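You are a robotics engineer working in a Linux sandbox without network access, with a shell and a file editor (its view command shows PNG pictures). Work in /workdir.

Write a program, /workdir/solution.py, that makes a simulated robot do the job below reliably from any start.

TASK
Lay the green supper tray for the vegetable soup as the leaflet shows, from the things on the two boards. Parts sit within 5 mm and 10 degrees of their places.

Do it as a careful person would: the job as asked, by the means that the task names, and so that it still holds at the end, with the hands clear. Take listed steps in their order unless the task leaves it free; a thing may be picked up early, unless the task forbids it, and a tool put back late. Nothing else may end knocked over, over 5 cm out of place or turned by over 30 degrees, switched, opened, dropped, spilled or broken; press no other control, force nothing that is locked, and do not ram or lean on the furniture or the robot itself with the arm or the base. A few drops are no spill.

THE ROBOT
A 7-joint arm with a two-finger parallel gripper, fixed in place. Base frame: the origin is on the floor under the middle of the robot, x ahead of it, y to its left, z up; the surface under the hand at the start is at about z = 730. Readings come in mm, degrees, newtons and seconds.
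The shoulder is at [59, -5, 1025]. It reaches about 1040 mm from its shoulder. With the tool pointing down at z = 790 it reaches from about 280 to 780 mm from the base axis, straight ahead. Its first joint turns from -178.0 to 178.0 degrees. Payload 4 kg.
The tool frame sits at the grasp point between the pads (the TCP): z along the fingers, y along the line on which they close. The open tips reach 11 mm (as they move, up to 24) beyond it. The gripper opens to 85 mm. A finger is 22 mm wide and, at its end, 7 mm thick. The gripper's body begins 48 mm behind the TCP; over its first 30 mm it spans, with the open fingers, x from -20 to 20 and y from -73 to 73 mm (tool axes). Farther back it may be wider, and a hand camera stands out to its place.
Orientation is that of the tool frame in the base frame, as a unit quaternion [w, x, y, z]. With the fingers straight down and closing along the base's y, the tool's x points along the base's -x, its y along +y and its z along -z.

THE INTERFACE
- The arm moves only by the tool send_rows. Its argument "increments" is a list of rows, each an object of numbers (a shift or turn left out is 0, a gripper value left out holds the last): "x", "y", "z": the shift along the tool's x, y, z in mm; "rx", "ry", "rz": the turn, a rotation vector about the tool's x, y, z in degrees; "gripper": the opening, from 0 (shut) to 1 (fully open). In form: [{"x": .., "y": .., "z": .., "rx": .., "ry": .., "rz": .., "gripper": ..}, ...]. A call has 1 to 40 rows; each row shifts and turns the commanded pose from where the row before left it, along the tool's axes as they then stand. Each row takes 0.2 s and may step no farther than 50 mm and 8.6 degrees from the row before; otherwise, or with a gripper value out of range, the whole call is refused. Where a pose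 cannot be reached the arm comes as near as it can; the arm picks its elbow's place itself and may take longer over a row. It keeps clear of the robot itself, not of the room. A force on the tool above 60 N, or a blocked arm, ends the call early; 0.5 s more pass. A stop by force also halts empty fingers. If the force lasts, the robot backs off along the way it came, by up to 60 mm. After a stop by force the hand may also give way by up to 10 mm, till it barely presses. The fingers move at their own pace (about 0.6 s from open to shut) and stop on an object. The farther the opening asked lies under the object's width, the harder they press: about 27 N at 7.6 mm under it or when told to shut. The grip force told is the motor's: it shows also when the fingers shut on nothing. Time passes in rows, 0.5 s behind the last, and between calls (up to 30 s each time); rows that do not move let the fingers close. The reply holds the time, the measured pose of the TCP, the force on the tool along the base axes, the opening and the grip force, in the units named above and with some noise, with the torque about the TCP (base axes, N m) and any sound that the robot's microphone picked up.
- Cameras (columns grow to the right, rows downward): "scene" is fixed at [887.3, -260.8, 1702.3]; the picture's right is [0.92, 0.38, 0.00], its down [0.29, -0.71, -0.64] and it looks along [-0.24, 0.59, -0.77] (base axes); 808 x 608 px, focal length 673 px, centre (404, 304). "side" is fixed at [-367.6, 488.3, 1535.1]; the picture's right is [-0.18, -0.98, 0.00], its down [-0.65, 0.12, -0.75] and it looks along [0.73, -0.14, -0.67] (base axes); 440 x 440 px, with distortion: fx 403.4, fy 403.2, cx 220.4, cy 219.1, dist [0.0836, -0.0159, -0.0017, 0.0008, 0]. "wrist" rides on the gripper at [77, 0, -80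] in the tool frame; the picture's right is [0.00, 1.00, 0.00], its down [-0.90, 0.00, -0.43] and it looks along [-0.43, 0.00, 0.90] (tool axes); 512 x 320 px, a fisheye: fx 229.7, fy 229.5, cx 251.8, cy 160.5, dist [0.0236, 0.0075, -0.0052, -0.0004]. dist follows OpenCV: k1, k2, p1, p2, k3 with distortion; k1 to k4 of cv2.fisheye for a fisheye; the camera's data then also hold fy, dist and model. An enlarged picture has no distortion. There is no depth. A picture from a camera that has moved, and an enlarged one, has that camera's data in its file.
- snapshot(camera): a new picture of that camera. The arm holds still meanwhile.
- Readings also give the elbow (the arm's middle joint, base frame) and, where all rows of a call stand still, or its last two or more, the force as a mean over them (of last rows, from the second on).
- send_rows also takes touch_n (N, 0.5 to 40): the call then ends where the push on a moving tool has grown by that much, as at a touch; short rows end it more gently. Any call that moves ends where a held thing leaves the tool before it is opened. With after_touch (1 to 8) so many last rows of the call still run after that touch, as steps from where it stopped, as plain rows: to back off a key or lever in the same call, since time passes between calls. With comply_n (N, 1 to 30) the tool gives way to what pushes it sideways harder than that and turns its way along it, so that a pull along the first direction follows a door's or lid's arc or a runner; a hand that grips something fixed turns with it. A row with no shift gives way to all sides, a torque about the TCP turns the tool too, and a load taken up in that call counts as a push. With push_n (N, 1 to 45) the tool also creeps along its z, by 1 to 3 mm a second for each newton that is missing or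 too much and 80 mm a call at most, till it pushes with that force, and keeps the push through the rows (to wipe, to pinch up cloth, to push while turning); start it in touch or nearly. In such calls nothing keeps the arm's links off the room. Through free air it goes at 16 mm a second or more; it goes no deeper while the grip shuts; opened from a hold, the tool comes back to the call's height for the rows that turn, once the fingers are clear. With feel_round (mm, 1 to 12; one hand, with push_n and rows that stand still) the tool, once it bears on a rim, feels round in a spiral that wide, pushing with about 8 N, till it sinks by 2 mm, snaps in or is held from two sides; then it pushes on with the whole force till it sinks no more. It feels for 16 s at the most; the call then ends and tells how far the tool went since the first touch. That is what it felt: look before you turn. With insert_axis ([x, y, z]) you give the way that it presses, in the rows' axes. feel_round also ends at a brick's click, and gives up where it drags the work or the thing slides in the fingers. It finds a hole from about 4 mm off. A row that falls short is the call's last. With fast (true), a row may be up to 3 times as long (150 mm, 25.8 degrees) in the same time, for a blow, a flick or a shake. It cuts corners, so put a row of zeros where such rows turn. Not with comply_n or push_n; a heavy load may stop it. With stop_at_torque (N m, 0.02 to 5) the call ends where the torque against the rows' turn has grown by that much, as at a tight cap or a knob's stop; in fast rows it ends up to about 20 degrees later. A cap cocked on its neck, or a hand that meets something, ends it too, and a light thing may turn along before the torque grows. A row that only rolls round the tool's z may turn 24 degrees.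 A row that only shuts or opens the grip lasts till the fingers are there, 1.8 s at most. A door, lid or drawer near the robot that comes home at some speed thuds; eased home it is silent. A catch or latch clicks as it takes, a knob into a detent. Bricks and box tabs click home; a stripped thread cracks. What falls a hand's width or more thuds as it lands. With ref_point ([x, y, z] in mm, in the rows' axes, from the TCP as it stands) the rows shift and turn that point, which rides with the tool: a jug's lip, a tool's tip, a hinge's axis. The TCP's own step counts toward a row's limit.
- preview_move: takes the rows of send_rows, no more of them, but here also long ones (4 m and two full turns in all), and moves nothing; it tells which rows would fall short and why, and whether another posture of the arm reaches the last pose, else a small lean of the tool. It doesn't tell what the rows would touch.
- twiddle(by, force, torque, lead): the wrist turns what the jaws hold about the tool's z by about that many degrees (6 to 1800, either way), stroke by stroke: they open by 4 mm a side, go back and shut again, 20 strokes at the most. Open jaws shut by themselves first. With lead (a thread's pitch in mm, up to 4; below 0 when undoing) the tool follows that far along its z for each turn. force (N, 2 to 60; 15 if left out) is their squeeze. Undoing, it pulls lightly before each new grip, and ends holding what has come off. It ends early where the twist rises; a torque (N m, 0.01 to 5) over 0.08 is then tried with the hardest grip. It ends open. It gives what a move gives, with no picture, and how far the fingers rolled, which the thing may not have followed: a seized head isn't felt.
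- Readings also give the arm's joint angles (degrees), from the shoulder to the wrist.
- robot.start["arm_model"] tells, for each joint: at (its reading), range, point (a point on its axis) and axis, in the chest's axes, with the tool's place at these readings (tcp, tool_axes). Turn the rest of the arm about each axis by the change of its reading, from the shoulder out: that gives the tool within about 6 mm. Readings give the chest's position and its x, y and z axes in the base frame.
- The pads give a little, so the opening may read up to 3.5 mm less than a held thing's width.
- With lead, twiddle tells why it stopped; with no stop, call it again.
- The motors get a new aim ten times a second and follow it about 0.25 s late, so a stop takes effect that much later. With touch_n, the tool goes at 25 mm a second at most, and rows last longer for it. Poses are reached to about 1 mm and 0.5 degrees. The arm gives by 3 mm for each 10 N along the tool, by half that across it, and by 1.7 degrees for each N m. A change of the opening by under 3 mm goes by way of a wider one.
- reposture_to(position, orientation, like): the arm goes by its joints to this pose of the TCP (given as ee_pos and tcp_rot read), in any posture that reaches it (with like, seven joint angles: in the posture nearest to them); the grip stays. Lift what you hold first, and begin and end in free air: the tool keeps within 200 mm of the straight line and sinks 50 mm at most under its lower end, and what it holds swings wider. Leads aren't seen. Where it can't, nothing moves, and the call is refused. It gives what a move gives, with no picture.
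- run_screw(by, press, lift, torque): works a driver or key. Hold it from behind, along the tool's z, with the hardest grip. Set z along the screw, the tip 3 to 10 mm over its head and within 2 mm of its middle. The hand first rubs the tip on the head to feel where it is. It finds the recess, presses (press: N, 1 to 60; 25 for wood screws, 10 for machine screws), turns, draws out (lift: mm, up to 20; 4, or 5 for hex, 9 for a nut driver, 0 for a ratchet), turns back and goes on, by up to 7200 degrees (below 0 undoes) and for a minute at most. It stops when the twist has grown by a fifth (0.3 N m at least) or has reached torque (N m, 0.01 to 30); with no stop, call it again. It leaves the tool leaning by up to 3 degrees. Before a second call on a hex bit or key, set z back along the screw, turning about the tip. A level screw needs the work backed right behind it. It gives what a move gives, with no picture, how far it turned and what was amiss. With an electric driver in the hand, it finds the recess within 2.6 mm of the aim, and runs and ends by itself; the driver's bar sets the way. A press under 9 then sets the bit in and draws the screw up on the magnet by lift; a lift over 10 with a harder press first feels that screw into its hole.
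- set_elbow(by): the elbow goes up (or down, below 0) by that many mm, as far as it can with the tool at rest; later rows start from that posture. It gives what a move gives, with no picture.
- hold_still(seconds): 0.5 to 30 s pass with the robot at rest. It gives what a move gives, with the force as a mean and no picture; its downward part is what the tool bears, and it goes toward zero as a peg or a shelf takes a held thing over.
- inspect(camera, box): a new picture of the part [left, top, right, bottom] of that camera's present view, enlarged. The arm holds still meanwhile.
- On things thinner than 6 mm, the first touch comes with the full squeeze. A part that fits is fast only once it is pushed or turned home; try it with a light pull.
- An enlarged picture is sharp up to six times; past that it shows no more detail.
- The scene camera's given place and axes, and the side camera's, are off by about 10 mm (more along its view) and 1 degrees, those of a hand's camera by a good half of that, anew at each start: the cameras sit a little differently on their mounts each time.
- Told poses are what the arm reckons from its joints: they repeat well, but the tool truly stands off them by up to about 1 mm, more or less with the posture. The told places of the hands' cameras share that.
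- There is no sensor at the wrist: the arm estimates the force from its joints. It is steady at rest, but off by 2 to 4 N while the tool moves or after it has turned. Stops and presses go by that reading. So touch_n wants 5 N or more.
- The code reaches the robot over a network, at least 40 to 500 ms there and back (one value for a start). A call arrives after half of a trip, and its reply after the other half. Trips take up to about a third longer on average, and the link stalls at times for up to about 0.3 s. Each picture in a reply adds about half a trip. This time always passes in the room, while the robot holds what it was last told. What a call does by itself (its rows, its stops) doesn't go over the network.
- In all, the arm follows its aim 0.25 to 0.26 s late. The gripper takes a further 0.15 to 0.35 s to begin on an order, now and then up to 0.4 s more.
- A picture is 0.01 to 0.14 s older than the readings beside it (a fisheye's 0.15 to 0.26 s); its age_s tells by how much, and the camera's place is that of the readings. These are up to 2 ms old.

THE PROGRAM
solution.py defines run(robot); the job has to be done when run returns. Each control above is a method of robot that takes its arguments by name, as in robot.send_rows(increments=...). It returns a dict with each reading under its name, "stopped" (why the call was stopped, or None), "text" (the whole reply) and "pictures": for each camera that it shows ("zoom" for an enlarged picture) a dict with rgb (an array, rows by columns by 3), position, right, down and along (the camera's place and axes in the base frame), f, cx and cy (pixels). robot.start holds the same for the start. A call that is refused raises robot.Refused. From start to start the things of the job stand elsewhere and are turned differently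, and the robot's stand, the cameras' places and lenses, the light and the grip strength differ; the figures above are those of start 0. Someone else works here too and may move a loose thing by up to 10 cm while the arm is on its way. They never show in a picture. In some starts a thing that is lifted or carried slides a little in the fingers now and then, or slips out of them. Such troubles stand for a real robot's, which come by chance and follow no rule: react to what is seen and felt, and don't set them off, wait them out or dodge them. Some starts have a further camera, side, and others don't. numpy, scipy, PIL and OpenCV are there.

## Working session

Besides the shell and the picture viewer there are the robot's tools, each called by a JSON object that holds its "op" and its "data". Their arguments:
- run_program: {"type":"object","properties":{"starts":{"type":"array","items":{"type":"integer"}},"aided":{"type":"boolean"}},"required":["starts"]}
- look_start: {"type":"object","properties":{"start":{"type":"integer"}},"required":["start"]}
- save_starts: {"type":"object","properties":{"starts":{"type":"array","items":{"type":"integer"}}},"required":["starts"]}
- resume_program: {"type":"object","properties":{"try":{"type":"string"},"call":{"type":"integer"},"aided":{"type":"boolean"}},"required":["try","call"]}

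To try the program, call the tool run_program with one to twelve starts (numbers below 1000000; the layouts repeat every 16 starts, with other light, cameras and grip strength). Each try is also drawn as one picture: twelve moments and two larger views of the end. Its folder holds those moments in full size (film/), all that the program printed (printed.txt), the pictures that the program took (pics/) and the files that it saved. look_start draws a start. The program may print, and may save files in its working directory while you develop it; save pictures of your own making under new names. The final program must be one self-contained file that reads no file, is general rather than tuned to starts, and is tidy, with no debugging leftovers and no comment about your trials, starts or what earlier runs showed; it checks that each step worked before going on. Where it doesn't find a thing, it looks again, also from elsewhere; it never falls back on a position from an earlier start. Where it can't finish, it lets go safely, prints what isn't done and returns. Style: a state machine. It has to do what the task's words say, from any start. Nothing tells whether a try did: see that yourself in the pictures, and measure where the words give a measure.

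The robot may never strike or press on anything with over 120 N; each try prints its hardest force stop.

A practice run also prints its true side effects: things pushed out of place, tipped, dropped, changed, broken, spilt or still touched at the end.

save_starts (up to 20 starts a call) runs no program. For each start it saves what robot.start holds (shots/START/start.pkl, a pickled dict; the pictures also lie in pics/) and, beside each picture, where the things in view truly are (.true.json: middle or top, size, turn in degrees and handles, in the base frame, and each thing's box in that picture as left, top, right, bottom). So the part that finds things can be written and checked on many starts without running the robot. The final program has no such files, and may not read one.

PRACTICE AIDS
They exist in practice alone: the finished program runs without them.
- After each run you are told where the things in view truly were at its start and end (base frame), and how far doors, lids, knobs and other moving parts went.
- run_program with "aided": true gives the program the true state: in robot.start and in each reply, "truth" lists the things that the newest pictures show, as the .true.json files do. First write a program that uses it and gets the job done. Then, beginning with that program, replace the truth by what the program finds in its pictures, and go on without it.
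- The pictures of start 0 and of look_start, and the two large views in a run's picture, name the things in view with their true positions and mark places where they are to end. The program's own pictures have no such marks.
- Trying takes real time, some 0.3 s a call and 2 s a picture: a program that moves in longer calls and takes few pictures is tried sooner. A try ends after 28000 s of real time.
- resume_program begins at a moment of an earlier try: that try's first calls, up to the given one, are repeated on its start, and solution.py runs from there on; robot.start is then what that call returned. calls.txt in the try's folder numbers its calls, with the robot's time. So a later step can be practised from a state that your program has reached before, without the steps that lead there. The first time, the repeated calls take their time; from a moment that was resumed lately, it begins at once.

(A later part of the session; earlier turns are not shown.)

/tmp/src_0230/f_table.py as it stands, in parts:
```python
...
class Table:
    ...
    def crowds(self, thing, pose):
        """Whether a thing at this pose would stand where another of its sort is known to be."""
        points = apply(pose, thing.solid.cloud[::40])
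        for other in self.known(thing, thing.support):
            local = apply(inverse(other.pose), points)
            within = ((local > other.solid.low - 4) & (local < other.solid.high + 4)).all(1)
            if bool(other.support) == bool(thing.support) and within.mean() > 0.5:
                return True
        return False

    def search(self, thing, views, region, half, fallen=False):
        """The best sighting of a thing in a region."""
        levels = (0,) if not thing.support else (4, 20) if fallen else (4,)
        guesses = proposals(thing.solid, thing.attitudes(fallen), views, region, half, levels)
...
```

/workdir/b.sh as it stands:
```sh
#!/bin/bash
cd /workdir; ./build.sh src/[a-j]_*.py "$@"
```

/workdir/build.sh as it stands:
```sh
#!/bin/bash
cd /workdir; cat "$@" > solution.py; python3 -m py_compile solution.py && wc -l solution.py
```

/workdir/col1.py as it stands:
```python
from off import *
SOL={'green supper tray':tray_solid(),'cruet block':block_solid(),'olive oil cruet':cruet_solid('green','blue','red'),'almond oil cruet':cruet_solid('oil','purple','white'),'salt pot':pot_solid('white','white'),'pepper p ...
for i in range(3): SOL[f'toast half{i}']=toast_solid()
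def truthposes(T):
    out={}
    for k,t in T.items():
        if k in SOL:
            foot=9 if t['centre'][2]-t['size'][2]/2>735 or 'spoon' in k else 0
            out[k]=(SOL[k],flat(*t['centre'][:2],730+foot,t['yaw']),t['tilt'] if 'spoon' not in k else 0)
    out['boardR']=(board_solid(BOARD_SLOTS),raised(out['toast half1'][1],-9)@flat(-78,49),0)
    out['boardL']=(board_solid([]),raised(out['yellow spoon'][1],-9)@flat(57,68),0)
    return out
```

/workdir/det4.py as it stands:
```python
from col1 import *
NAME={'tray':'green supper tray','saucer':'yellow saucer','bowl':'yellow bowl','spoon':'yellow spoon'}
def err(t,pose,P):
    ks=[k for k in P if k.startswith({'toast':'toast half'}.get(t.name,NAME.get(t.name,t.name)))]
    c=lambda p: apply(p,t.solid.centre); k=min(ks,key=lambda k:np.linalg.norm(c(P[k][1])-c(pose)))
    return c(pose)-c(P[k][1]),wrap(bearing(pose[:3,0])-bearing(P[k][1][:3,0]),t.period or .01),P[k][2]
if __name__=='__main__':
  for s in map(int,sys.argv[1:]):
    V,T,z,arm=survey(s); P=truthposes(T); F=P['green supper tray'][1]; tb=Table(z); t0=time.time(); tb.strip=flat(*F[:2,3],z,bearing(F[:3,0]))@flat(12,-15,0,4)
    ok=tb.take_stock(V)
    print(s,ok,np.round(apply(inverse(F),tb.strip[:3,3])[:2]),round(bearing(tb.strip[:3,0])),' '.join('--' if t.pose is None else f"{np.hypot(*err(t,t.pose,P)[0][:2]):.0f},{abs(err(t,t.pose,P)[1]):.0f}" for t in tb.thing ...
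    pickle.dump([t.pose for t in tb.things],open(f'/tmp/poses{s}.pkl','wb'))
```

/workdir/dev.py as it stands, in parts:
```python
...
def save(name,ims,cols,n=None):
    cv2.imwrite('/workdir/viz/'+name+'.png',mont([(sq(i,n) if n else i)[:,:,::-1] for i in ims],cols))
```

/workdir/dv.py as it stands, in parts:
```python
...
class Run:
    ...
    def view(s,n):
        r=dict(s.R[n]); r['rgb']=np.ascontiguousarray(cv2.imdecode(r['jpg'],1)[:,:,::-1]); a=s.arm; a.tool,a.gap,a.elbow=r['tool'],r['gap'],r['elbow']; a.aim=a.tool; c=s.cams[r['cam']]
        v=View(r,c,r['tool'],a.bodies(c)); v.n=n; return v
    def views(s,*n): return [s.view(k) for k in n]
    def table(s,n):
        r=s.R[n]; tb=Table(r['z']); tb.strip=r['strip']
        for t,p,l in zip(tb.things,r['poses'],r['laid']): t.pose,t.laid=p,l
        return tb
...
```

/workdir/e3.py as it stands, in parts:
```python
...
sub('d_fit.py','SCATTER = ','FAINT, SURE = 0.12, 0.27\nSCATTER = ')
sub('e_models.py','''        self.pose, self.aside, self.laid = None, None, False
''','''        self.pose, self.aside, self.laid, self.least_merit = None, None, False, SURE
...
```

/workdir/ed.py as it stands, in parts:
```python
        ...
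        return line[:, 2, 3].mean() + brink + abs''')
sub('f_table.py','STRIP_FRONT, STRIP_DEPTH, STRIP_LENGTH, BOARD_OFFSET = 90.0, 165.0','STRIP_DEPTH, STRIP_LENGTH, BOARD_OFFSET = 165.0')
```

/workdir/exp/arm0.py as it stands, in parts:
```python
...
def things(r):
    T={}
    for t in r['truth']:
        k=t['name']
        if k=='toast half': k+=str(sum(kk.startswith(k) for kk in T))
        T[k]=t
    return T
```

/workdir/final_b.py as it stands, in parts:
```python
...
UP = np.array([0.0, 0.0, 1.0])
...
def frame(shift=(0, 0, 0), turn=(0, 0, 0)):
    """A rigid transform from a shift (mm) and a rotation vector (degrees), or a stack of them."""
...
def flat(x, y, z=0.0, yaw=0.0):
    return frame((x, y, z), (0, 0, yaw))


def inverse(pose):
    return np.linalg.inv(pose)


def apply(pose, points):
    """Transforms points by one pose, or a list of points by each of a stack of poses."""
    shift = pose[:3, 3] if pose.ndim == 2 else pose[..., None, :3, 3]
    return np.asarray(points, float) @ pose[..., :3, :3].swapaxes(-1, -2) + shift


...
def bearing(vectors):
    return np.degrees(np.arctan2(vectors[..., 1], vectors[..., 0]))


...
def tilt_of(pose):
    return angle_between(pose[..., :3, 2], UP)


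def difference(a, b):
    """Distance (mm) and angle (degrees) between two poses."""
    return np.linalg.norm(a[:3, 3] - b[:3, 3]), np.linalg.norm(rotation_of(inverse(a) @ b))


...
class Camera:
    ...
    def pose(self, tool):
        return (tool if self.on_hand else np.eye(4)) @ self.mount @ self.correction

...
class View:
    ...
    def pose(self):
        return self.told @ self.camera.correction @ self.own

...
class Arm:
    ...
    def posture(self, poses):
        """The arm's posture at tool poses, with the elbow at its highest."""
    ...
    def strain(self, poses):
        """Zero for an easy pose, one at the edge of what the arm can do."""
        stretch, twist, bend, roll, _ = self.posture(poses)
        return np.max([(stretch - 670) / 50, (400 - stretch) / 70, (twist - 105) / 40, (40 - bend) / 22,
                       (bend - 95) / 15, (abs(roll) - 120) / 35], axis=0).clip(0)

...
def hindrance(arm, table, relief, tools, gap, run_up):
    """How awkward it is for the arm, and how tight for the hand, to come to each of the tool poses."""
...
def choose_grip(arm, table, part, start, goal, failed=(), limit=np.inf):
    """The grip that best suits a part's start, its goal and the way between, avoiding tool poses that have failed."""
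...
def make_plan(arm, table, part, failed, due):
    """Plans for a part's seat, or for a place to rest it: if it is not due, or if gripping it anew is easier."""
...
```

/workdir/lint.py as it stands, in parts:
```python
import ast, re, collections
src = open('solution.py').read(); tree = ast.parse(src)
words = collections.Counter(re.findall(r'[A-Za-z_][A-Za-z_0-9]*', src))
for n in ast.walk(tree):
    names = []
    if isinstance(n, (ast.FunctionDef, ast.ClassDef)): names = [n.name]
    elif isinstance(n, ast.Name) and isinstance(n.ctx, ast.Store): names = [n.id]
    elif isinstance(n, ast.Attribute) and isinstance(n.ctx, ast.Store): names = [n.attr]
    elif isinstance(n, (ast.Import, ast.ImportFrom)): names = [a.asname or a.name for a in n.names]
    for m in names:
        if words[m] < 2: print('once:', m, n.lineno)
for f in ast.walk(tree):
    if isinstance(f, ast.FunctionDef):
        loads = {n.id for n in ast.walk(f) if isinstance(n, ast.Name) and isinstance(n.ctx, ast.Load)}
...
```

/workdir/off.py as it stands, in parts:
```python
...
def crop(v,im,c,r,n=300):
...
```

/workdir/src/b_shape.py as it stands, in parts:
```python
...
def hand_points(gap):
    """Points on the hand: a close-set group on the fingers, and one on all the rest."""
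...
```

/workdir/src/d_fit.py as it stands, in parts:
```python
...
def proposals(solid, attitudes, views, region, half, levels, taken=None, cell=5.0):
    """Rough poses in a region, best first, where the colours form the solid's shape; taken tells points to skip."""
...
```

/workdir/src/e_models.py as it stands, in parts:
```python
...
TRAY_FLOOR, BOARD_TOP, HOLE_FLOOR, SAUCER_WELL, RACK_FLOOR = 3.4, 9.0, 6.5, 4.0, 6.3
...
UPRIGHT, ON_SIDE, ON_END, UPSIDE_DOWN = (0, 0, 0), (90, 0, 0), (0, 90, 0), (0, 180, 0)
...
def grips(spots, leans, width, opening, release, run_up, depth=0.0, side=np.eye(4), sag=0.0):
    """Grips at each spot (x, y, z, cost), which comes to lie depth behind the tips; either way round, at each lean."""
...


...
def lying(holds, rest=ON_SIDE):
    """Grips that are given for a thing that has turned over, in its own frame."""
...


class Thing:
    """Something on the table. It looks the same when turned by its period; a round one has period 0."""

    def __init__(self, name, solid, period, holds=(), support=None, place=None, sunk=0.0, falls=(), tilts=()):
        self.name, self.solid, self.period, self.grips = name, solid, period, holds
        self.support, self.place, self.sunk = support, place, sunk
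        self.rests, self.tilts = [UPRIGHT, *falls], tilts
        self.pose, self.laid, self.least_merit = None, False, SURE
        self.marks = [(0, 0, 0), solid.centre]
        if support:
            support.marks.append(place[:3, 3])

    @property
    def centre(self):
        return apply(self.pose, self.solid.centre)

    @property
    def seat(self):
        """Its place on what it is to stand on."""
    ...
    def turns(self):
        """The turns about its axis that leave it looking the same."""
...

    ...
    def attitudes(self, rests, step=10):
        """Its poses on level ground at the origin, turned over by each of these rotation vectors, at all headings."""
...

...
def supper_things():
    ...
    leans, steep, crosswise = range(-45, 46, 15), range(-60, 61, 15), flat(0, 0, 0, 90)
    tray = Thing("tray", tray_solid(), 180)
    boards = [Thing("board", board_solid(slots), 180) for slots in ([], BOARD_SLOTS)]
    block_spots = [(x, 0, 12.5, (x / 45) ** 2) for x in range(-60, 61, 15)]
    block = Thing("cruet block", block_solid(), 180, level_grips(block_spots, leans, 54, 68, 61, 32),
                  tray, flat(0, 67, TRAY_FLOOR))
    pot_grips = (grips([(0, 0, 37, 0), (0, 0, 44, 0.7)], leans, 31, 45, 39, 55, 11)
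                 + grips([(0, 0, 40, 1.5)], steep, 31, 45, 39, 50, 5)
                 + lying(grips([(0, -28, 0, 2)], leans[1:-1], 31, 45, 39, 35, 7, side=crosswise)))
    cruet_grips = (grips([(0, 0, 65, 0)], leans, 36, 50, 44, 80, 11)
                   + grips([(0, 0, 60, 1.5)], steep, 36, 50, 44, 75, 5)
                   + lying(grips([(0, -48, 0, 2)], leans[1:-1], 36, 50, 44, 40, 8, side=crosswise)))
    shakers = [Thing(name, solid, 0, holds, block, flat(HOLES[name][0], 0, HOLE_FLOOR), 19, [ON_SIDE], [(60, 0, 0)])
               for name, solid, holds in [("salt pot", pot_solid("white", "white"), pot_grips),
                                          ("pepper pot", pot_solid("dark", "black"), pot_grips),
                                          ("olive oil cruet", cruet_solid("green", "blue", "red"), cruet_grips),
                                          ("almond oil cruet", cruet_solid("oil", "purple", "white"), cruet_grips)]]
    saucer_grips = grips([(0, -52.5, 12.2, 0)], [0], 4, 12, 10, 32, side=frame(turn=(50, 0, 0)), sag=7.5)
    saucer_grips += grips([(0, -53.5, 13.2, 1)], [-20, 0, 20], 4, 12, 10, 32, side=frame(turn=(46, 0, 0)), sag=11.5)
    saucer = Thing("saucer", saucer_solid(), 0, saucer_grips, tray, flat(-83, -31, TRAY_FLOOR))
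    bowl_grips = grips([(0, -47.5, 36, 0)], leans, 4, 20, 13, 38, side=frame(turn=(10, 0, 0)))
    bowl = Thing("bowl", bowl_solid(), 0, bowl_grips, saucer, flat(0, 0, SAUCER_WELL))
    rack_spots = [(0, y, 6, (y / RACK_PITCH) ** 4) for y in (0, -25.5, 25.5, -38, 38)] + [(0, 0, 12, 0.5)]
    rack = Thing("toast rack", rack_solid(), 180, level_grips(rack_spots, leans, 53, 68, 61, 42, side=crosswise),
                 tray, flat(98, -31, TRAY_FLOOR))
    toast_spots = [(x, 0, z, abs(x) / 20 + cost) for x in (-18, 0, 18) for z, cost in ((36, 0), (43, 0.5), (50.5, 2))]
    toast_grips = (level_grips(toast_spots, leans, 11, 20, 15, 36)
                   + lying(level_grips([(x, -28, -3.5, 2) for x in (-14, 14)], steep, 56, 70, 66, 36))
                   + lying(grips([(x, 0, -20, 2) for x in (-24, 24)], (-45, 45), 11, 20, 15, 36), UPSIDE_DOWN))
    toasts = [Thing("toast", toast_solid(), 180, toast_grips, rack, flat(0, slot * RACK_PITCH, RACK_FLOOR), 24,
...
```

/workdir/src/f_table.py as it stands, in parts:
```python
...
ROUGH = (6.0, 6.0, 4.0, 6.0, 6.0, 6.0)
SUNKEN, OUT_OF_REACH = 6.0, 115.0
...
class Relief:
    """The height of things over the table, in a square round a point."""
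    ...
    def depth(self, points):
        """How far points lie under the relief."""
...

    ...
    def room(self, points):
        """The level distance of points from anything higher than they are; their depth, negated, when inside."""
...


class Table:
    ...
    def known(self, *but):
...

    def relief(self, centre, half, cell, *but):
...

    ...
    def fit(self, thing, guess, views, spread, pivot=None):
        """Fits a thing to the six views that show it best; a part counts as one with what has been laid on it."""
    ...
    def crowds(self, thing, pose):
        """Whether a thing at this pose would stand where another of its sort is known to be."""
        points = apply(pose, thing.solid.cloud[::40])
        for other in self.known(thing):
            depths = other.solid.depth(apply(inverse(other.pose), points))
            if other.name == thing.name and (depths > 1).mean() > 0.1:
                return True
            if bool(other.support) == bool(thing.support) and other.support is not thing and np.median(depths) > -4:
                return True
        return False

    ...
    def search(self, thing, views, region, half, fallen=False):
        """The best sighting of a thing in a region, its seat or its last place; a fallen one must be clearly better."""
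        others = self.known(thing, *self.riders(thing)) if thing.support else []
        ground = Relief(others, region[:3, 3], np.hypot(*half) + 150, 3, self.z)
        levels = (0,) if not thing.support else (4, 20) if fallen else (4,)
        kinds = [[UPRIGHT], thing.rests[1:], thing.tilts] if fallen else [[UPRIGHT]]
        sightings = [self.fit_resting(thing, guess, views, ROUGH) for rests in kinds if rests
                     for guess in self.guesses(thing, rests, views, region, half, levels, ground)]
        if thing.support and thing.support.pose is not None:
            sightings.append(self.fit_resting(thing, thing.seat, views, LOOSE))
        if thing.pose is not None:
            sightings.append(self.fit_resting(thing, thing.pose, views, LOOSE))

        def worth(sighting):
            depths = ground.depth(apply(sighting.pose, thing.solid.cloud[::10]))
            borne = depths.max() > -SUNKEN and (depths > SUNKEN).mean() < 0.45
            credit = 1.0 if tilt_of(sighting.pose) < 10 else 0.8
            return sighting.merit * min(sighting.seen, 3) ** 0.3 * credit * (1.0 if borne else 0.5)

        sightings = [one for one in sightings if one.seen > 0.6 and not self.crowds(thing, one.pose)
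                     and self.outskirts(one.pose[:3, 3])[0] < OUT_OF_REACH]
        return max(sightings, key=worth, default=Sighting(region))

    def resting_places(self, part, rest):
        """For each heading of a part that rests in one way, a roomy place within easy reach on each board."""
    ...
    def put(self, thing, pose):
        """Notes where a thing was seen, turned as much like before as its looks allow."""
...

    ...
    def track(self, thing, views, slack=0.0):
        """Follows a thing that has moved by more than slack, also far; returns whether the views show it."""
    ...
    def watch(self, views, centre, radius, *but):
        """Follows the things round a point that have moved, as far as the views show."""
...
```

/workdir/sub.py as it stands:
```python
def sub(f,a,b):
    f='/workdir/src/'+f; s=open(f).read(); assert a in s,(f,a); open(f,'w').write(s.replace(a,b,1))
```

View /workdir/viz/t.png

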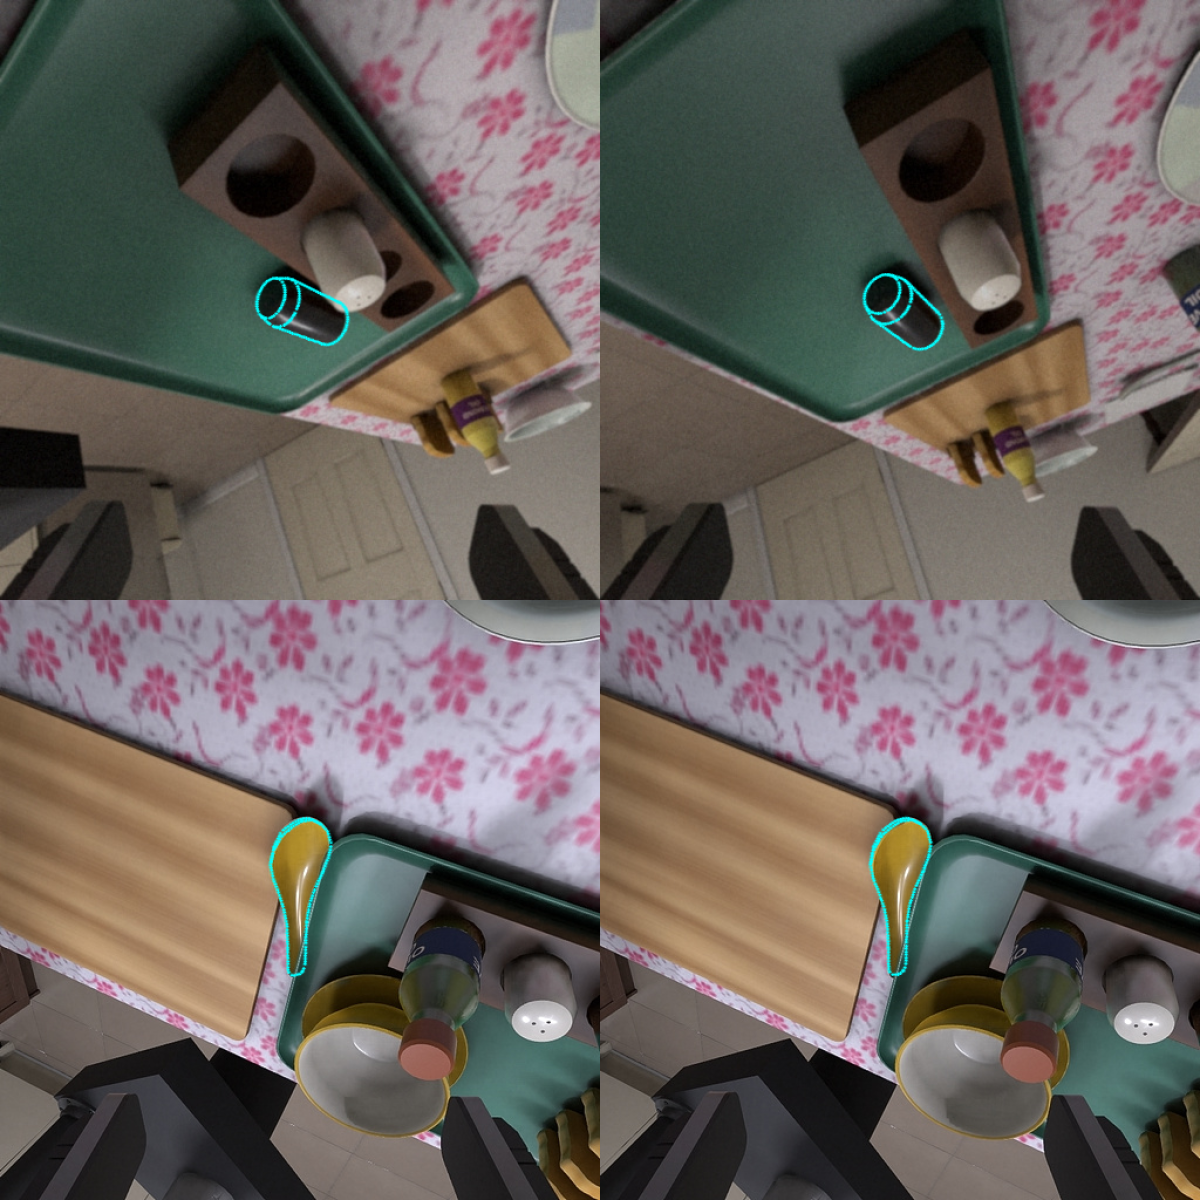

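```bash
cd /workdir && cat > t15.py <<'E'
from dv import *
R=Run('034_start129')
n=61; v=R.view(n); tb=R.table(n); p=tb.things[5]; arm=R.arm; arm.roll=0
print(apply(inverse(tb.strip),p.centre), (inverse(tb.strip)@p.pose)[:3,2], p.centre)
t0=time.time(); b=choose_grip(arm,tb,p,p.pose,p.seat); print('direct',b.cost,time.time()-t0)
rel=tb.relief(p.centre,300,1.5,p)
for g in p.grips:
    c=hindrance(arm,tb,rel,p.pose@p.turns@g.pose,g.opening,g.run_up)
    if c.min()<40: print(np.round(g.pose[:3,3]),np.round(g.pose[:3,2],2),round(g.cost,1),round(c.min(),1))
for rest in p.rests:
  for place in tb.resting_places(p,rest):
    a=choose_grip(arm,tb,p,p.pose,place).cost; b=choose_grip(arm,tb,p,place,p.seat).cost
    print(rest,np.round(apply(inverse(tb.strip),place[:3,3])),np.round(place[:3,2],1),round(a,1),round(b,1))
E
python t15.py
```

```text
[41.5 -2.6 17.6] [-1.  -0.1 -0. ] [481.2 -98.3 748. ]
direct 34.5220608138335 1.0929710865020752
[ 9.  0. 46.] [-0.7  0.  -0.7] 1.3 30.3
[ 6.  0. 48.] [-0.5  0.  -0.9] 0.6 36.1
[ 3.  0. 49.] [-0.3  0.  -1. ] 0.1 31.3
[ 0.  0. 50.] [ 0.  0. -1.] 0.0 37.3
[-3.  0. 49.] [ 0.3  0.  -1. ] 0.1 32.7
[-6.  0. 48.] [ 0.5  0.  -0.9] 0.6 36.1
[-9.  0. 46.] [ 0.7  0.  -0.7] 1.3 30.3
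[-9.  0. 46.] [ 0.7 -0.  -0.7] 1.3 30.3
[-6.  0. 48.] [ 0.5 -0.  -0.9] 0.6 36.1
[-3.  0. 49.] [ 0.3 -0.  -1. ] 0.1 31.3
[ 0.  0. 50.] [ 0.  0. -1.] 0.0 37.3
[ 3. -0. 49.] [-0.3  0.  -1. ] 0.1 32.7
[ 6. -0. 48.] [-0.5  0.  -0.9] 0.6 36.1
[ 9. -0. 46.] [-0.7  0.  -0.7] 1.3 30.3
[ 9.  0. 53.] [-0.7  0.  -0.7] 2.0 31.2
[ 6.  0. 55.] [-0.5  0.  -0.9] 1.3 36.0
[ 3.  0. 56.] [-0.3  0.  -1. ] 0.8 30.1
[ 0.  0. 57.] [ 0.  0. -1.] 0.7 36.9
[-3.  0. 56.] [ 0.3  0.  -1. ] 0.8 30.1
[-6.  0. 55.] [ 0.5  0.  -0.9] 1.3 36.0
[-9.  0. 53.] [ 0.7  0.  -0.7] 2.0 31.2
[-9.  0. 53.] [ 0.7 -0.  -0.7] 2.0 31.2
[-6.  0. 55.] [ 0.5 -0.  -0.9] 1.3 36.0
[-3.  0. 56.] [ 0.3 -0.  -1. ] 0.8 30.1
[ 0.  0. 57.] [ 0.  0. -1.] 0.7 36.9
[ 3. -0. 56.] [-0.3  0.  -1. ] 0.8 30.1
[ 6. -0. 55.] [-0.5  0.  -0.9] 1.3 36.0
[ 9. -0. 53.] [-0.7  0.  -0.7] 2.0 31.2
[13.  0. 53.] [-0.7  0.  -0.7] 2.8 31.9
[ 9.  0. 56.] [-0.5  0.  -0.9] 2.1 35.9
[ 5.  0. 58.] [-0.3  0.  -1. ] 1.6 31.7
[ 0.  0. 59.] [ 0.  0. -1.] 1.5 36.8
[-5.  0. 58.] [ 0.3  0.  -1. ] 1.6 33.4
[-9.  0. 56.] [ 0.5  0.  -0.9] 2.1 35.9
[-13.   0.  53.] [ 0.7  0.  -0.7] 2.8 31.9
[-13.   0.  53.] [ 0.7 -0.  -0.7] 2.8 31.9
[-9.  0. 56.] [ 0.5 -0.  -0.9] 2.1 35.9
[-5.  0. 58.] [ 0.3 -0.  -1. ] 1.6 31.7
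[ 0.  0. 59.] [ 0.  0. -1.] 1.5 36.8
[ 5. -0. 58.] [-0.3  0.  -1. ] 1.6 33.4
[ 9. -0. 56.] [-0.5  0.  -0.9] 2.1 35.9
[13. -0. 53.] [-0.7  0.  -0.7] 2.8 31.9
[ 0. 14. 20.] [-0.  -0.9  0.5] 2.6 30.1
[ 0. 16. 24.] [-0.  -1.   0.3] 2.1 29.6
[ 0. 17. 28.] [ 0. -1. -0.] 2.0 33.0
[-0. 16. 32.] [ 0.  -1.  -0.3] 2.1 31.8
[-0. 16. 32.] [ 0.  -1.  -0.3] 2.1 31.8
[ 0. 17. 28.] [ 0. -1. -0.] 2.0 33.0
[ 0. 16. 24.] [-0.  -1.   0.3] 2.1 29.6
[ 0. 14. 20.] [-0.  -0.9  0.5] 2.6 35.4
(0, 0, 0) [-393.    6.    9.] [0. 0. 1.] 34.4 0.1
(0, 0, 0) [260. -54.   9.] [0. 0. 1.] 34.5 0.1
(90, 0, 0) [-394.   36.   24.] [-1.  -0.1  0. ] 28.9 6.7
(90, 0, 0) [-416.   27.   24.] [-0.7 -0.7  0. ] 28.6 18.6
(90, 0, 0) [-424.    5.   24.] [ 0.1 -1.   0. ] 28.6 7.1
(90, 0, 0) [-385.   15.   24.] [ 0.7 -0.7 -0. ] 29.1 7.9
(90, 0, 0) [-393.  -25.   24.] [ 1.   0.1 -0. ] 29.5 13.8
(90, 0, 0) [-371.  -15.   24.] [ 0.7  0.7 -0. ] 35.4 31.3
(90, 0, 0) [-363.    7.   24.] [-0.1  1.  -0. ] 30.5 11.1
(90, 0, 0) [-343.   59.   24.] [-0.7  0.7  0. ] 29.3 4.9
(90, 0, 0) [259.  97.  24.] [-1. -0.  0.] 28.6 35.1
(90, 0, 0) [238. -32.  24.] [-0.7 -0.7  0. ] 28.9 7.1
(90, 0, 0) [229.  66.  24.] [ 0. -1.  0.] 29.2 40.1
(90, 0, 0) [238.  45.  24.] [ 0.7 -0.7  0. ] 32.9 58.7
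(90, 0, 0) [260. -84.  24.] [ 1.  0. -0.] 30.5 16.7
(90, 0, 0) [281. -75.  24.] [ 0.7  0.7 -0. ] 29.8 5.8
(90, 0, 0) [290. -53.  24.] [-0.  1. -0.] 29.0 6.5
(90, 0, 0) [281.  88.  24.] [-0.7  0.7 -0. ] 29.4 13.1
```

```bash
cd /workdir && cat > t15.py <<'E'
from dv import *
R=Run('034_start129')
n=61; v=R.view(n); tb=R.table(n); p=tb.things[5]; arm=R.arm; arm.roll=0
for t in tb.things: print(t.name, apply(inverse(tb.strip),t.centre), round(tilt_of(t.pose)))
rel=tb.relief(p.centre,300,1.5,p)
g=[g for g in p.grips if abs(g.pose[1,3]-17)<1 and abs(g.pose[2,3]-28)<1][0]
T=p.pose@p.turns@g.pose; i=np.argmax(tilt_of(T)); T=T[i]; print(tilt_of(T),arm.strain(T),arm.posture(T))
f,r=hand_points(45); print(rel.room(apply(T,f)).min(),rel.room(apply(T,r)-4*UP).min(), apply(T,f)[:,2].min()-tb.z)
pts=apply(T,r)-4*UP; k=rel.room(pts).argmin(); print(r[k],apply(inverse(tb.strip),pts[k]))
print(hindrance(arm,tb,rel,T[None],45,35))
E
python t15.py
```

```text
tray [ 13.3 -13.7   6.8] 0
board [-363.4    6.6    3.9] 0
board [349.7   6.6  12.1] 0
cruet block [16.  53.9 15.7] 0
salt pot [-7.4 54.3 40.2] 0
pepper pot [41.5 -2.6 17.6] 92
olive oil cruet [199.5 204.1  57.8] 0
almond oil cruet [327.7   2.7  67. ] 0
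saucer [-459.4  106.3   17.6] 0
bowl [-299.9  164.7   27. ] 0
toast rack [-273.7  -14.3   24.5] 0
toast [427.9 -77.2  37.3] 0
toast [427.7 -42.1  37.7] 0
toast [427.5  -6.6  37.6] 0
spoon [-416.5  -64.2   22.1] 0
176.97862829284054 0.6403851337525982 Posture(stretch=array(418.6), twist=np.float64(3.8388762443824977), bend=np.float64(25.91152705744284), roll=np.float64(-75.47213468479514), elbow=array([ 323. ,  -58.5, 1350.4]))
-15.584115 16.340698 10.93559914950879
[-13.5 -54.2 -22.8] [24.5 49.  54.2]
[69.4]
```

```bash
cd /workdir && cp -r src src_bak_1520 && cat > e7.py <<'E'
from sub import sub
sub('e_models.py','''                 + lying(grips([(0, -28, 0, 2)], leans[1:-1], 31, 45, 39, 35, 7, side=crosswise)))''',
'''                 + lying(grips([(0, -28, 0, 2)], leans[1:-1], 31, 45, 39, 35, 7, side=crosswise))
                 + lying(grips([(0, -28, 0, 5)], [-15, 15], 31, 37, 39, 35, 4, side=crosswise))
                 + lying(grips([(0, -30.5, 0, 6)], [0], 60, 70, 68, 35, 9)))''')
sub('e_models.py','''                   + lying(grips([(0, -48, 0, 2)], leans[1:-1], 36, 50, 44, 40, 8, side=crosswise)))''',
'''                   + lying(grips([(0, -48, 0, 2)], leans[1:-1], 36, 50, 44, 40, 8, side=crosswise))
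                   + lying(grips([(0, -48, 0, 5)], [-15, 15], 36, 42, 44, 40, 4, side=crosswise)))''')
E
python e7.py; cat > t15.py <<'E'
from dv import *
R=Run('034_start129')
n=61; v=R.view(n); tb=R.table(n); p=tb.things[5]; arm=R.arm; arm.roll=0
rel=tb.relief(p.centre,300,1.5,p)
for g in p.grips:
    T=p.pose@p.turns@g.pose
    c=hindrance(arm,tb,rel,T,g.opening,g.run_up)
    if c.min()<25: print(np.round(g.pose[:3,3]),np.round(g.pose[:3,2],2),g.opening,round(g.cost,1),round(c.min(),1),round(180-tilt_of(T[c.argmin()])))
t0=time.time(); pl=make_plan(arm,tb,p,[],True); print(pl.cost,pl.grip.opening,pl.aside,time.time()-t0)
E
python t15.py; grep -n "SKIP\|DROP\|search " runs/034_start132/log.txt | tail -22 | cut -c1-220
```

```text
[ 0. 19. 23.] [-0.  -1.   0.3] 37 5.1 5.0 25
[-0. 19. 33.] [ 0.  -1.  -0.3] 37 5.1 24.6 21
[-0. 19. 33.] [ 0.  -1.  -0.3] 37 5.1 18.9 21
[ 0. 19. 23.] [-0.  -1.   0.3] 37 5.1 18.1 34
[ 0. 10. 31.] [ 0. -1. -0.] 70 6.0 13.2 3
[ 0. 10. 31.] [ 0. -1. -0.] 70 6.0 0.0 8
6.029050983820843 70 [[ -0.7   0.   -0.7 531.7]
 [ -0.7   0.    0.7 287.9]
 [  0.    1.    0.  754.4]
 [  0.    0.    0.    1. ]] 24.62996554374695
1373:      search spoon sup 0.17 fill 0.34 seen 2.9 [-91.5 -86.1  47.1] tilt 39
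1384:      search spoon sup 0.22 fill 0.58 seen 4.0 [-90.6 -87.4  37.4] tilt 46
1397:  => search CHOOSE cpu 2.3  
1434:      search spoon sup 0.30 fill 0.64 seen 3.8 [-82.5 -84.5  30.9] tilt 64
1447:  => search CHOOSE cpu 2.3  
1484:      search spoon sup 0.38 fill 0.59 seen 3.5 [-92.3 -84.2  23.2] tilt 61
1497:  => search CHOOSE cpu 2.3  
1534:      search spoon sup 0.35 fill 0.63 seen 3.8 [-88.9 -84.4  20.7] tilt 63
1547:  => search CHOOSE cpu 2.3  
1584:      search spoon sup 0.31 fill 0.61 seen 3.6 [-91.1 -88.3  25. ] tilt 60
1597:  => search CHOOSE cpu 2.0  
1634:      search spoon sup 0.21 fill 0.45 seen 4.2 [-38.7 -62.9  47.8] tilt 41
1647:  => search CHOOSE cpu 2.2  
1667:      search spoon sup 0.26 fill 0.49 seen 3.8 [-38.7 -63.7  32.7] tilt 33
1680:  => search CHOOSE cpu 2.0  
1712:      search spoon sup 0.23 fill 0.46 seen 3.8 [-39.6 -57.9  27.9] tilt 20
1725:  => search CHOOSE cpu 2.1  
1762:      search spoon sup 0.24 fill 0.39 seen 3.6 [-38.8 -59.5  30.7] tilt 25
1775:  => search CHOOSE cpu 2.1  
1806:      search spoon sup 0.24 fill 0.44 seen 4.0 [-37.8 -63.   32.4] tilt 33
1819:  => search CHOOSE cpu 2.0  
1827:SKIP the spoon could not be put in its place
```

```bash
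cd /workdir && python - <<'E'
from sub import sub
sub('f_table.py','(4, 20) if fallen else (4,)','(4, 20, 48) if fallen else (4,)')
E
time python sr.py 034_start132 2>&1 | tail -20
```

```text
034_start132 56 pepper pot merit 0.44 seen 5.0 tilt 1 [240.6   3.5  38.7] | err 1 tilt 0 4s
034_start132 129 bowl merit 0.39 seen 5.0 tilt 0 [-241.9   37.7   35.9] | err 1 tilt 0 1s
034_start132 205 toast merit 0.56 seen 5.0 tilt 0 [315.7  10.1  37.9] | err 1 tilt 0 2s
034_start132 233 spoon merit 0.20 seen 4.2 tilt 43 [-40.2 -63.5  47.5] | err 37 tilt 17 2s
034_start132 253 spoon merit 0.13 seen 4.5 tilt 51 [-84.8 -84.8  63.6] | err 36 tilt 17 2s
034_start132 273 spoon merit 0.15 seen 3.9 tilt 43 [-90.9 -83.   56. ] | err 35 tilt 17 2s
034_start132 293 spoon merit 0.20 seen 4.0 tilt 48 [-92.6 -86.8  42.2] | err 41 tilt 17 2s
034_start132 301 spoon merit 0.25 seen 3.9 tilt 48 [-89.8 -87.4  36.4] | err 42 tilt 17 1s
034_start132 310 spoon merit 0.30 seen 3.8 tilt 64 [-82.3 -84.6  30.8] | err 40 tilt 17 1s
034_start132 319 spoon merit 0.39 seen 3.5 tilt 61 [-92.2 -84.2  23.3] | err 47 tilt 17 1s
034_start132 328 spoon merit 0.36 seen 3.8 tilt 63 [-89.  -84.5  20.9] | err 48 tilt 17 2s
034_start132 337 spoon merit 0.31 seen 3.6 tilt 60 [-91.4 -88.1  24.8] | err 49 tilt 17 2s
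034_start132 346 spoon merit 0.19 seen 4.2 tilt 39 [-84.8 -86.5  45.7] | err 37 tilt 17 1s
034_start132 354 spoon merit 0.25 seen 3.8 tilt 33 [-38.5 -63.9  33. ] | err 43 tilt 17 2s
034_start132 362 spoon merit 0.23 seen 3.7 tilt 26 [-40.7 -61.4  29.1] | err 42 tilt 17 1s
034_start132 371 spoon merit 0.16 seen 3.7 tilt 23 [-37.6 -57.7  31.2] | err 43 tilt 17 2s
034_start132 379 spoon merit 0.20 seen 4.1 tilt 33 [-37.4 -62.9  32.9] | err 43 tilt 17 1s
real	0m29.751s
user	0m51.053s
sys	0m0.705s
```

```bash
cd /workdir && cat > t14.py <<'E'
from dv import *
R=Run('034_start132')
ims=[]
for n in range(233,239):
    v=R.view(n); tb=R.table(n); t=tb.things[14]
    T=[u for u in (R.R[n]['truth'] or []) if u['name']=='yellow spoon']
    if T: print({k:T[0][k] for k in T[0] if k!='box'}, apply(inverse(tb.strip),T[0]['centre']))
    ims.append(crop(v,v.rgb,tb.things[9].centre+20*UP,100,400))
save('t',ims,3,400)
E
python t14.py
```

```text
{'name': 'yellow spoon', 'centre': [359.0, 336.0, 783.0], 'size': [125.0, 32.0, 38.0], 'yaw': -115.0, 'tilt': 17, 'foot_top_z': [746.0, 820.0], 'handles': [[345.0, 306.0, 801.0]]} [-74.5 -51.8  52.5]
{'name': 'yellow spoon', 'centre': [359.0, 336.0, 783.0], 'size': [125.0, 32.0, 38.0], 'yaw': -115.0, 'tilt': 17, 'foot_top_z': [746.0, 820.0], 'handles': [[345.0, 306.0, 801.0]]} [-74.5 -51.8  52.5]
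{'name': 'yellow spoon', 'centre': [359.0, 336.0, 783.0], 'size': [125.0, 32.0, 38.0], 'yaw': -115.0, 'tilt': 17, 'foot_top_z': [746.0, 820.0], 'handles': [[345.0, 306.0, 801.0]]} [-74.5 -51.8  52.5]
{'name': 'yellow spoon', 'centre': [359.0, 336.0, 783.0], 'size': [125.0, 32.0, 38.0], 'yaw': -115.0, 'tilt': 17, 'foot_top_z': [746.0, 820.0], 'handles': [[345.0, 306.0, 801.0]]} [-74.5 -51.8  52.5]
{'name': 'yellow spoon', 'centre': [359.0, 336.0, 783.0], 'size': [125.0, 32.0, 38.0], 'yaw': -115.0, 'tilt': 17, 'foot_top_z': [746.0, 820.0], 'handles': [[345.0, 306.0, 801.0]]} [-74.5 -51.8  52.5]
{'name': 'yellow spoon', 'centre': [359.0, 336.0, 783.0], 'size': [125.0, 32.0, 38.0], 'yaw': -115.0, 'tilt': 17, 'foot_top_z': [746.0, 820.0], 'handles': [[345.0, 306.0, 801.0]]} [-74.5 -51.8  52.5]
```

View /workdir/viz/t.png

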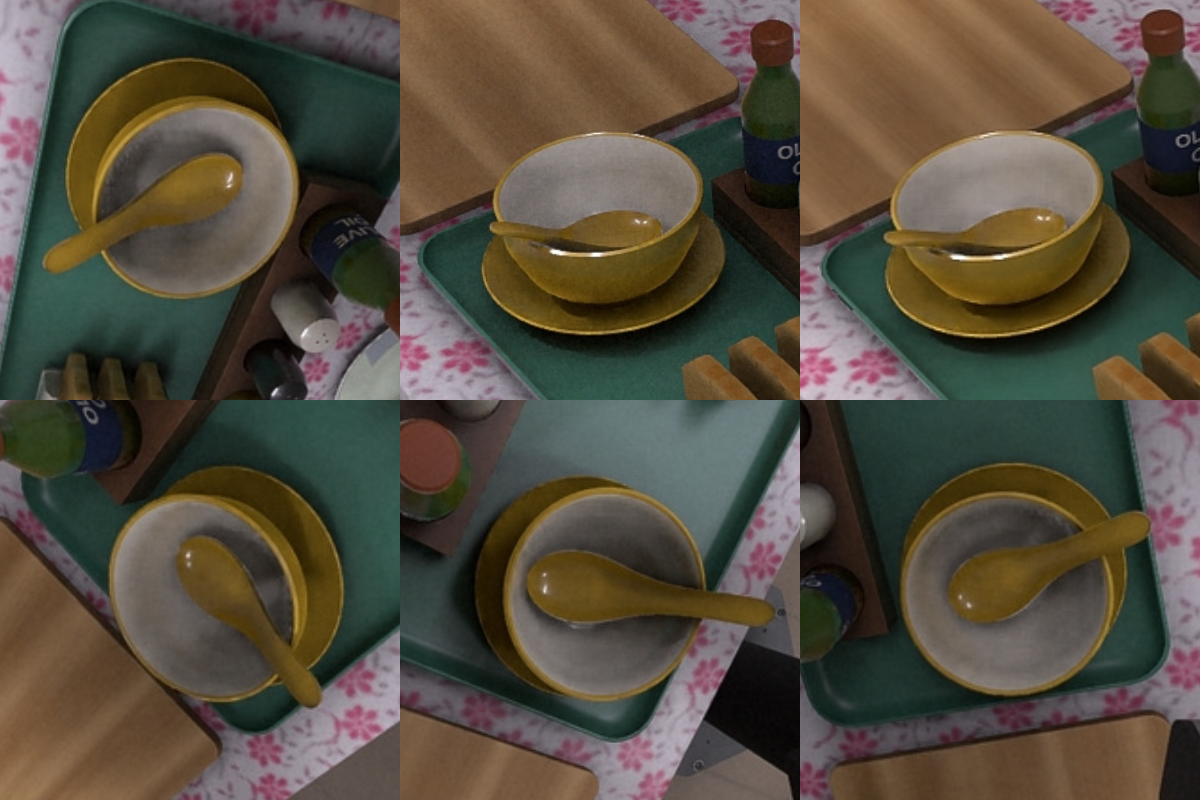

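```bash
cd /workdir && cat > t16.py <<'E'
from dv import *
R=Run('034_start132')
V=R.views(*range(233,239)); tb=R.table(233); t=tb.things[14]
print([ (R.R[n]['state'],R.R[n]['cam']) for n in range(231,245)])
c=np.array([359,336,783.])
for pitch in (-55,-35,-20,20,40):
    P=frame(c)@flat(0,0,0,-115)@frame(turn=(0,pitch,0))@frame(-t.solid.centre)
    r=tb.fit(t,P,V,ROUGH); print(pitch,round(r.merit,2),round(r.support,2),round(r.fill,2),apply(r.pose,t.solid.centre)-c,round(tilt_of(r.pose)),apply(r.pose,t.solid.vertices)[:,2].min()-tb.z)
region=flat(*t.centre[:2],tb.z); half=(190,190)
ground=Relief(tb.known(t),region[:3,3],np.hypot(*half)+150,3,tb.z)
for levels in ((4,20),(4,20,36),(4,16,28,40)):
  for rests in ([UPRIGHT],t.tilts):
    G=proposals(t.solid,t.attitudes(rests),V,region,half,levels,lambda p:ground.depth(p)>SUNKEN)
    print(levels,len(rests),[(int(np.linalg.norm(apply(g,t.solid.centre)-c)),int(tilt_of(g)),int(bearing(g[:3,0])),tb.crowds(t,g)) for g in G[:14]])
E
python t16.py
```

```text
[('lift', 'scene'), ('lift', 'side'), ('search', 'wrist'), ('search', 'scene'), ('search', 'side'), ('search', 'wrist'), ('search', 'wrist'), ('search', 'wrist'), ('search', 'scene'), ('search', 'scene'), ('search', 'scene'), ('search', 'side'), ('search', 'side'), ('search', 'side')]
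-55 0.67 0.67 0.77 [-0.9 -0.2  3.9] 40 18.500685575906687
-35 0.67 0.67 0.77 [-0.9 -0.2  3.9] 40 18.477293094423317
-20 0.67 0.67 0.77 [-0.9 -0.2  3.8] 40 18.47338198606417
20 0.16 0.18 0.46 [-2.2  3.   1.6] 4 39.546595902045965
40 0.14 0.16 0.42 [-4.6 -4.5 -5.7] 46 -4.60336743871801
(4, 20) 1 [(21, 0, -120, True), (63, 0, 59, True), (49, 0, 50, True), (27, 0, -120, True), (63, 0, 130, True), (43, 0, -40, True), (44, 0, 170, True)]
(4, 20) 4 [(4, 34, -109, True), (47, 19, 89, True), (39, 39, 130, False), (37, 39, -10, False)]
(4, 20, 36) 1 [(21, 0, -120, True), (63, 0, 59, True), (49, 0, 50, True), (27, 0, -120, True), (63, 0, 130, True), (43, 0, -40, True), (44, 0, 170, True), (61, 0, -59, False)]
(4, 20, 36) 4 [(4, 34, -109, True), (47, 19, 89, True), (39, 39, 130, False)]
(4, 16, 28, 40) 1 [(23, 0, -109, True), (54, 0, 59, True), (45, 0, -40, True), (54, 0, -10, True), (64, 0, 130, True), (71, 0, -80, False), (47, 0, -10, False)]
(4, 16, 28, 40) 4 [(9, 34, -109, True), (12, 34, -120, True), (47, 19, 89, True), (39, 39, 130, False)]
```

```bash
cd /workdir && cat > e8.py <<'E'
from sub import sub
sub('f_table.py','(4, 20, 48) if fallen else (4,)','(4, 20) if fallen else (4,)')
sub('f_table.py','''            depths = other.solid.depth(apply(inverse(other.pose), points))
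            if other.name == thing.name and (depths > 1).mean() > 0.1:
                return True
            if bool(other.support) == bool(thing.support) and other.support is not thing and np.median(depths) > -4:
                return True
''','''            local = apply(inverse(other.pose), points)
            depths = other.solid.depth(local)
            if other.name == thing.name and (depths > 1).mean() > 0.1:
                return True
            rival = bool(other.support) == bool(thing.support) and other.support is not thing
            cradled = tilt_of(pose) > 15 and np.hypot(*local.mean(0)[:2]) < other.hollow
            if rival and not cradled and np.median(depths) > -4:
                return True
''')
sub('f_table.py','''"""The best sighting of a thing in a region, its seat or its last place; a fallen one must be clearly better."""''',
'''"""The best sighting of a thing in a region, its seat or its last place; upright ones are preferred."""''')
sub('e_models.py','''    """Something on the table. It looks the same when turned by its period; a round one has period 0."""

    def __init__(self, name, solid, period, holds=(), support=None, place=None, sunk=0.0, falls=(), tilts=()):
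        self.name, self.solid, self.period, self.grips = name, solid, period, holds
        self.support, self.place, self.sunk = support, place, sunk
''','''    """Something on the table. It looks the same when turned by its period; a round one has period 0.

    Its place is given in the frame of its support, into which it goes by sunk. Falls and tilts are the turns with
    which it may lie flat or lean after a slip, and hollow is the radius within which other things may lie in it.
    """

    def __init__(self, name, solid, period, holds=(), support=None, place=None, sunk=0, falls=(), tilts=(), hollow=0):
        self.name, self.solid, self.period, self.grips = name, solid, period, holds
        self.support, self.place, self.sunk, self.hollow = support, place, sunk, hollow
''')
sub('e_models.py','''saucer, flat(0, 0, SAUCER_WELL))''','''saucer, flat(0, 0, SAUCER_WELL), hollow=30)''')
E
python e8.py; time python sr.py 034_start132 2>&1 | tail -14 | head -5; cat > t17.py <<'E'
from dv import *
R=Run('034_start132')
V=R.views(*range(233,239)); tb=R.table(233); t=tb.things[14]; arm=R.arm; arm.roll=0
r=tb.search(t,V,flat(*t.centre[:2],tb.z),(190,190),True); tb.put(t,r.pose); print(r.merit,tilt_of(t.pose))
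print(tb.track(t,V[:3]),tilt_of(t.pose)); b=tb.things[9].pose.copy(); s=tb.things[8].pose.copy(); tb.watch(V,t.centre,250,t); print(difference(b,tb.things[9].pose),difference(s,tb.things[8].pose))
t0=time.time(); pl=make_plan(arm,tb,t,[],True); print(pl.cost,pl.grip.opening,pl.grip.pose[:3,3],180-tilt_of(t.pose@pl.grip.pose),pl.aside,time.time()-t0)
E
python t17.py
```

```text
034_start132 233 spoon merit 0.65 seen 4.7 tilt 40 [-75.2 -52.4  56.5] | err 4 tilt 17 2s
034_start132 253 spoon merit 0.67 seen 4.9 tilt 40 [-75.4 -51.9  56.6] | err 4 tilt 17 2s
034_start132 273 spoon merit 0.65 seen 4.9 tilt 39 [-75.3 -52.   57.9] | err 5 tilt 17 2s
034_start132 293 spoon merit 0.65 seen 4.9 tilt 40 [-75.1 -52.2  57.1] | err 5 tilt 17 2s
034_start132 301 spoon merit 0.66 seen 4.9 tilt 39 [-74.7 -51.5  57.1] | err 5 tilt 17 2s
0.67189085891882 39.63656721081365
True 39.61401029369136
(np.float64(3.654330919883196), np.float64(0.3785985365820672)) (np.float64(3.68181131196913), np.float64(0.37859853658206727))
6.668415657137644 28 [46.   0.  25.7] 39.614010293691365 None 0.3070712089538574
real	0m35.513s
user	0m49.224s
sys	0m0.817s
```

```bash
cd /workdir && ./b.sh && python lint.py; awk 'length>120' solution.py; python -m pyflakes solution.py 2>&1 | head; wc solution.py; grep -n "open(\|pickle\|truth\|import " solution.py; time python det4.py 16 17 18 19 20 21 22 23 24 25 26 27 28 29 30 31 2>&1 | tail -20 | cut -c1-200
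```

```text
1853 solution.py
once: survey 1649
once: choose 1666
once: approach 1718
once: grasp 1733
once: lift 1748
once: verify 1805
once: review 1835
once: give_up 1843
unused local yaw_and_lean y
unused local yaw_and_lean x
no doc __init__ 129
no doc __init__ 295
no doc __init__ 322
no doc misfits 478
no doc __init__ 831
no doc __init__ 937
no doc note 1206
no doc detour 1468
no doc __init__ 1511
python3.13: No module named pyflakes
 1853 11492 95224 solution.py
16:import collections
17:import contextlib
18:import enum
19:import functools
20:import typing
22:import cv2
23:import numpy as np
24:from scipy import ndimage
25:from scipy.spatial import ConvexHull
26:from scipy.spatial.transform import Rotation
16 True [ -0. -14.] -44 2,0 3,0 1,0 1,0 1,0 0,0 1,0 1,0 1,0 1,0 1,0 1,0 1,0 1,0 1,0 [-328, 327] 25
17 True [-15.  13.] -88 1,0 2,0 1,0 0,0 1,0 0,0 1,0 0,0 1,0 1,0 1,0 1,0 1,0 0,0 0,0 [-378, 334] 23
18 True [-10.   0.] -91 1,0 1,0 1,0 1,0 1,0 0,0 1,0 2,0 1,0 0,0 0,0 0,0 1,0 1,0 0,0 [-363, 332] 21
19 True [ 5. -8.] -46 1,0 2,0 1,0 0,0 1,0 1,0 0,0 1,0 1,0 1,0 1,0 1,0 1,0 0,0 1,0 [-322, 336] 20
20 True [2. 1.] -45 0,0 2,0 1,0 1,0 0,0 1,0 1,0 1,0 0,0 0,0 1,0 1,0 0,0 1,0 0,0 [-325, 330] 20
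21 True [-5.  9.] -48 3,1 4,0 2,0 2,0 3,0 4,0 3,0 2,0 2,0 2,0 2,0 2,0 3,1 2,1 3,0 [-346, 329] 23
22 True [-5.  0.] -44 1,0 2,0 1,0 0,0 0,0 1,0 1,0 1,0 1,0 0,0 0,0 0,0 1,0 1,0 1,0 [-337, 322] 20
23 True [-6. 14.] -46 2,0 3,0 2,0 2,1 2,0 1,0 1,0 1,0 2,0 1,0 1,0 1,0 1,0 2,0 1,0 [-345, 325] 22
24 True [  1. -17.] -44 1,0 2,0 0,0 0,0 1,0 1,0 0,0 1,0 2,0 1,0 1,0 0,0 1,0 0,0 0,0 [-336, 339] 21
25 True [ 0. -1.] -44 1,0 2,0 1,0 2,0 1,0 2,0 2,0 1,0 2,0 1,0 1,0 1,0 2,0 1,0 0,0 [-344, 347] 24
26 True [-5. 10.] -91 1,0 2,0 0,0 0,0 1,0 1,0 0,0 1,0 0,0 0,0 0,0 1,0 1,0 1,0 1,0 [-339, 324] 25
27 True [-1.  4.] -44 1,0 3,0 1,0 1,0 0,0 2,0 2,0 1,0 0,0 1,0 1,0 2,0 1,0 1,0 1,0 [-334, 332] 23
28 True [-8.  7.] -44 2,0 2,0 0,0 1,0 1,0 1,0 2,0 1,0 1,0 1,0 1,0 0,0 0,0 1,0 1,0 [-346, 324] 26
29 True [-4. 20.] -91 2,0 3,0 1,0 1,0 0,0 1,0 1,0 1,0 1,0 2,0 1,0 1,0 2,0 1,0 1,0 [-330, 319] 30
30 True [0. 2.] -44 1,0 3,0 1,0 0,0 0,0 0,0 0,0 0,0 2,0 1,0 1,0 1,0 1,0 1,0 1,0 [-327, 328] 24
31 True [ 6. -0.] -48 2,0 3,0 1,0 1,0 1,0 1,0 0,0 2,0 1,0 1,0 1,0 1,0 0,0 1,0 2,0 [-337, 354] 29
real	6m21.680s
user	11m26.801s
sys	0m2.997s
```

```bash
cd /workdir && cp solution.py final_c.py
```

```text
(no output)
```

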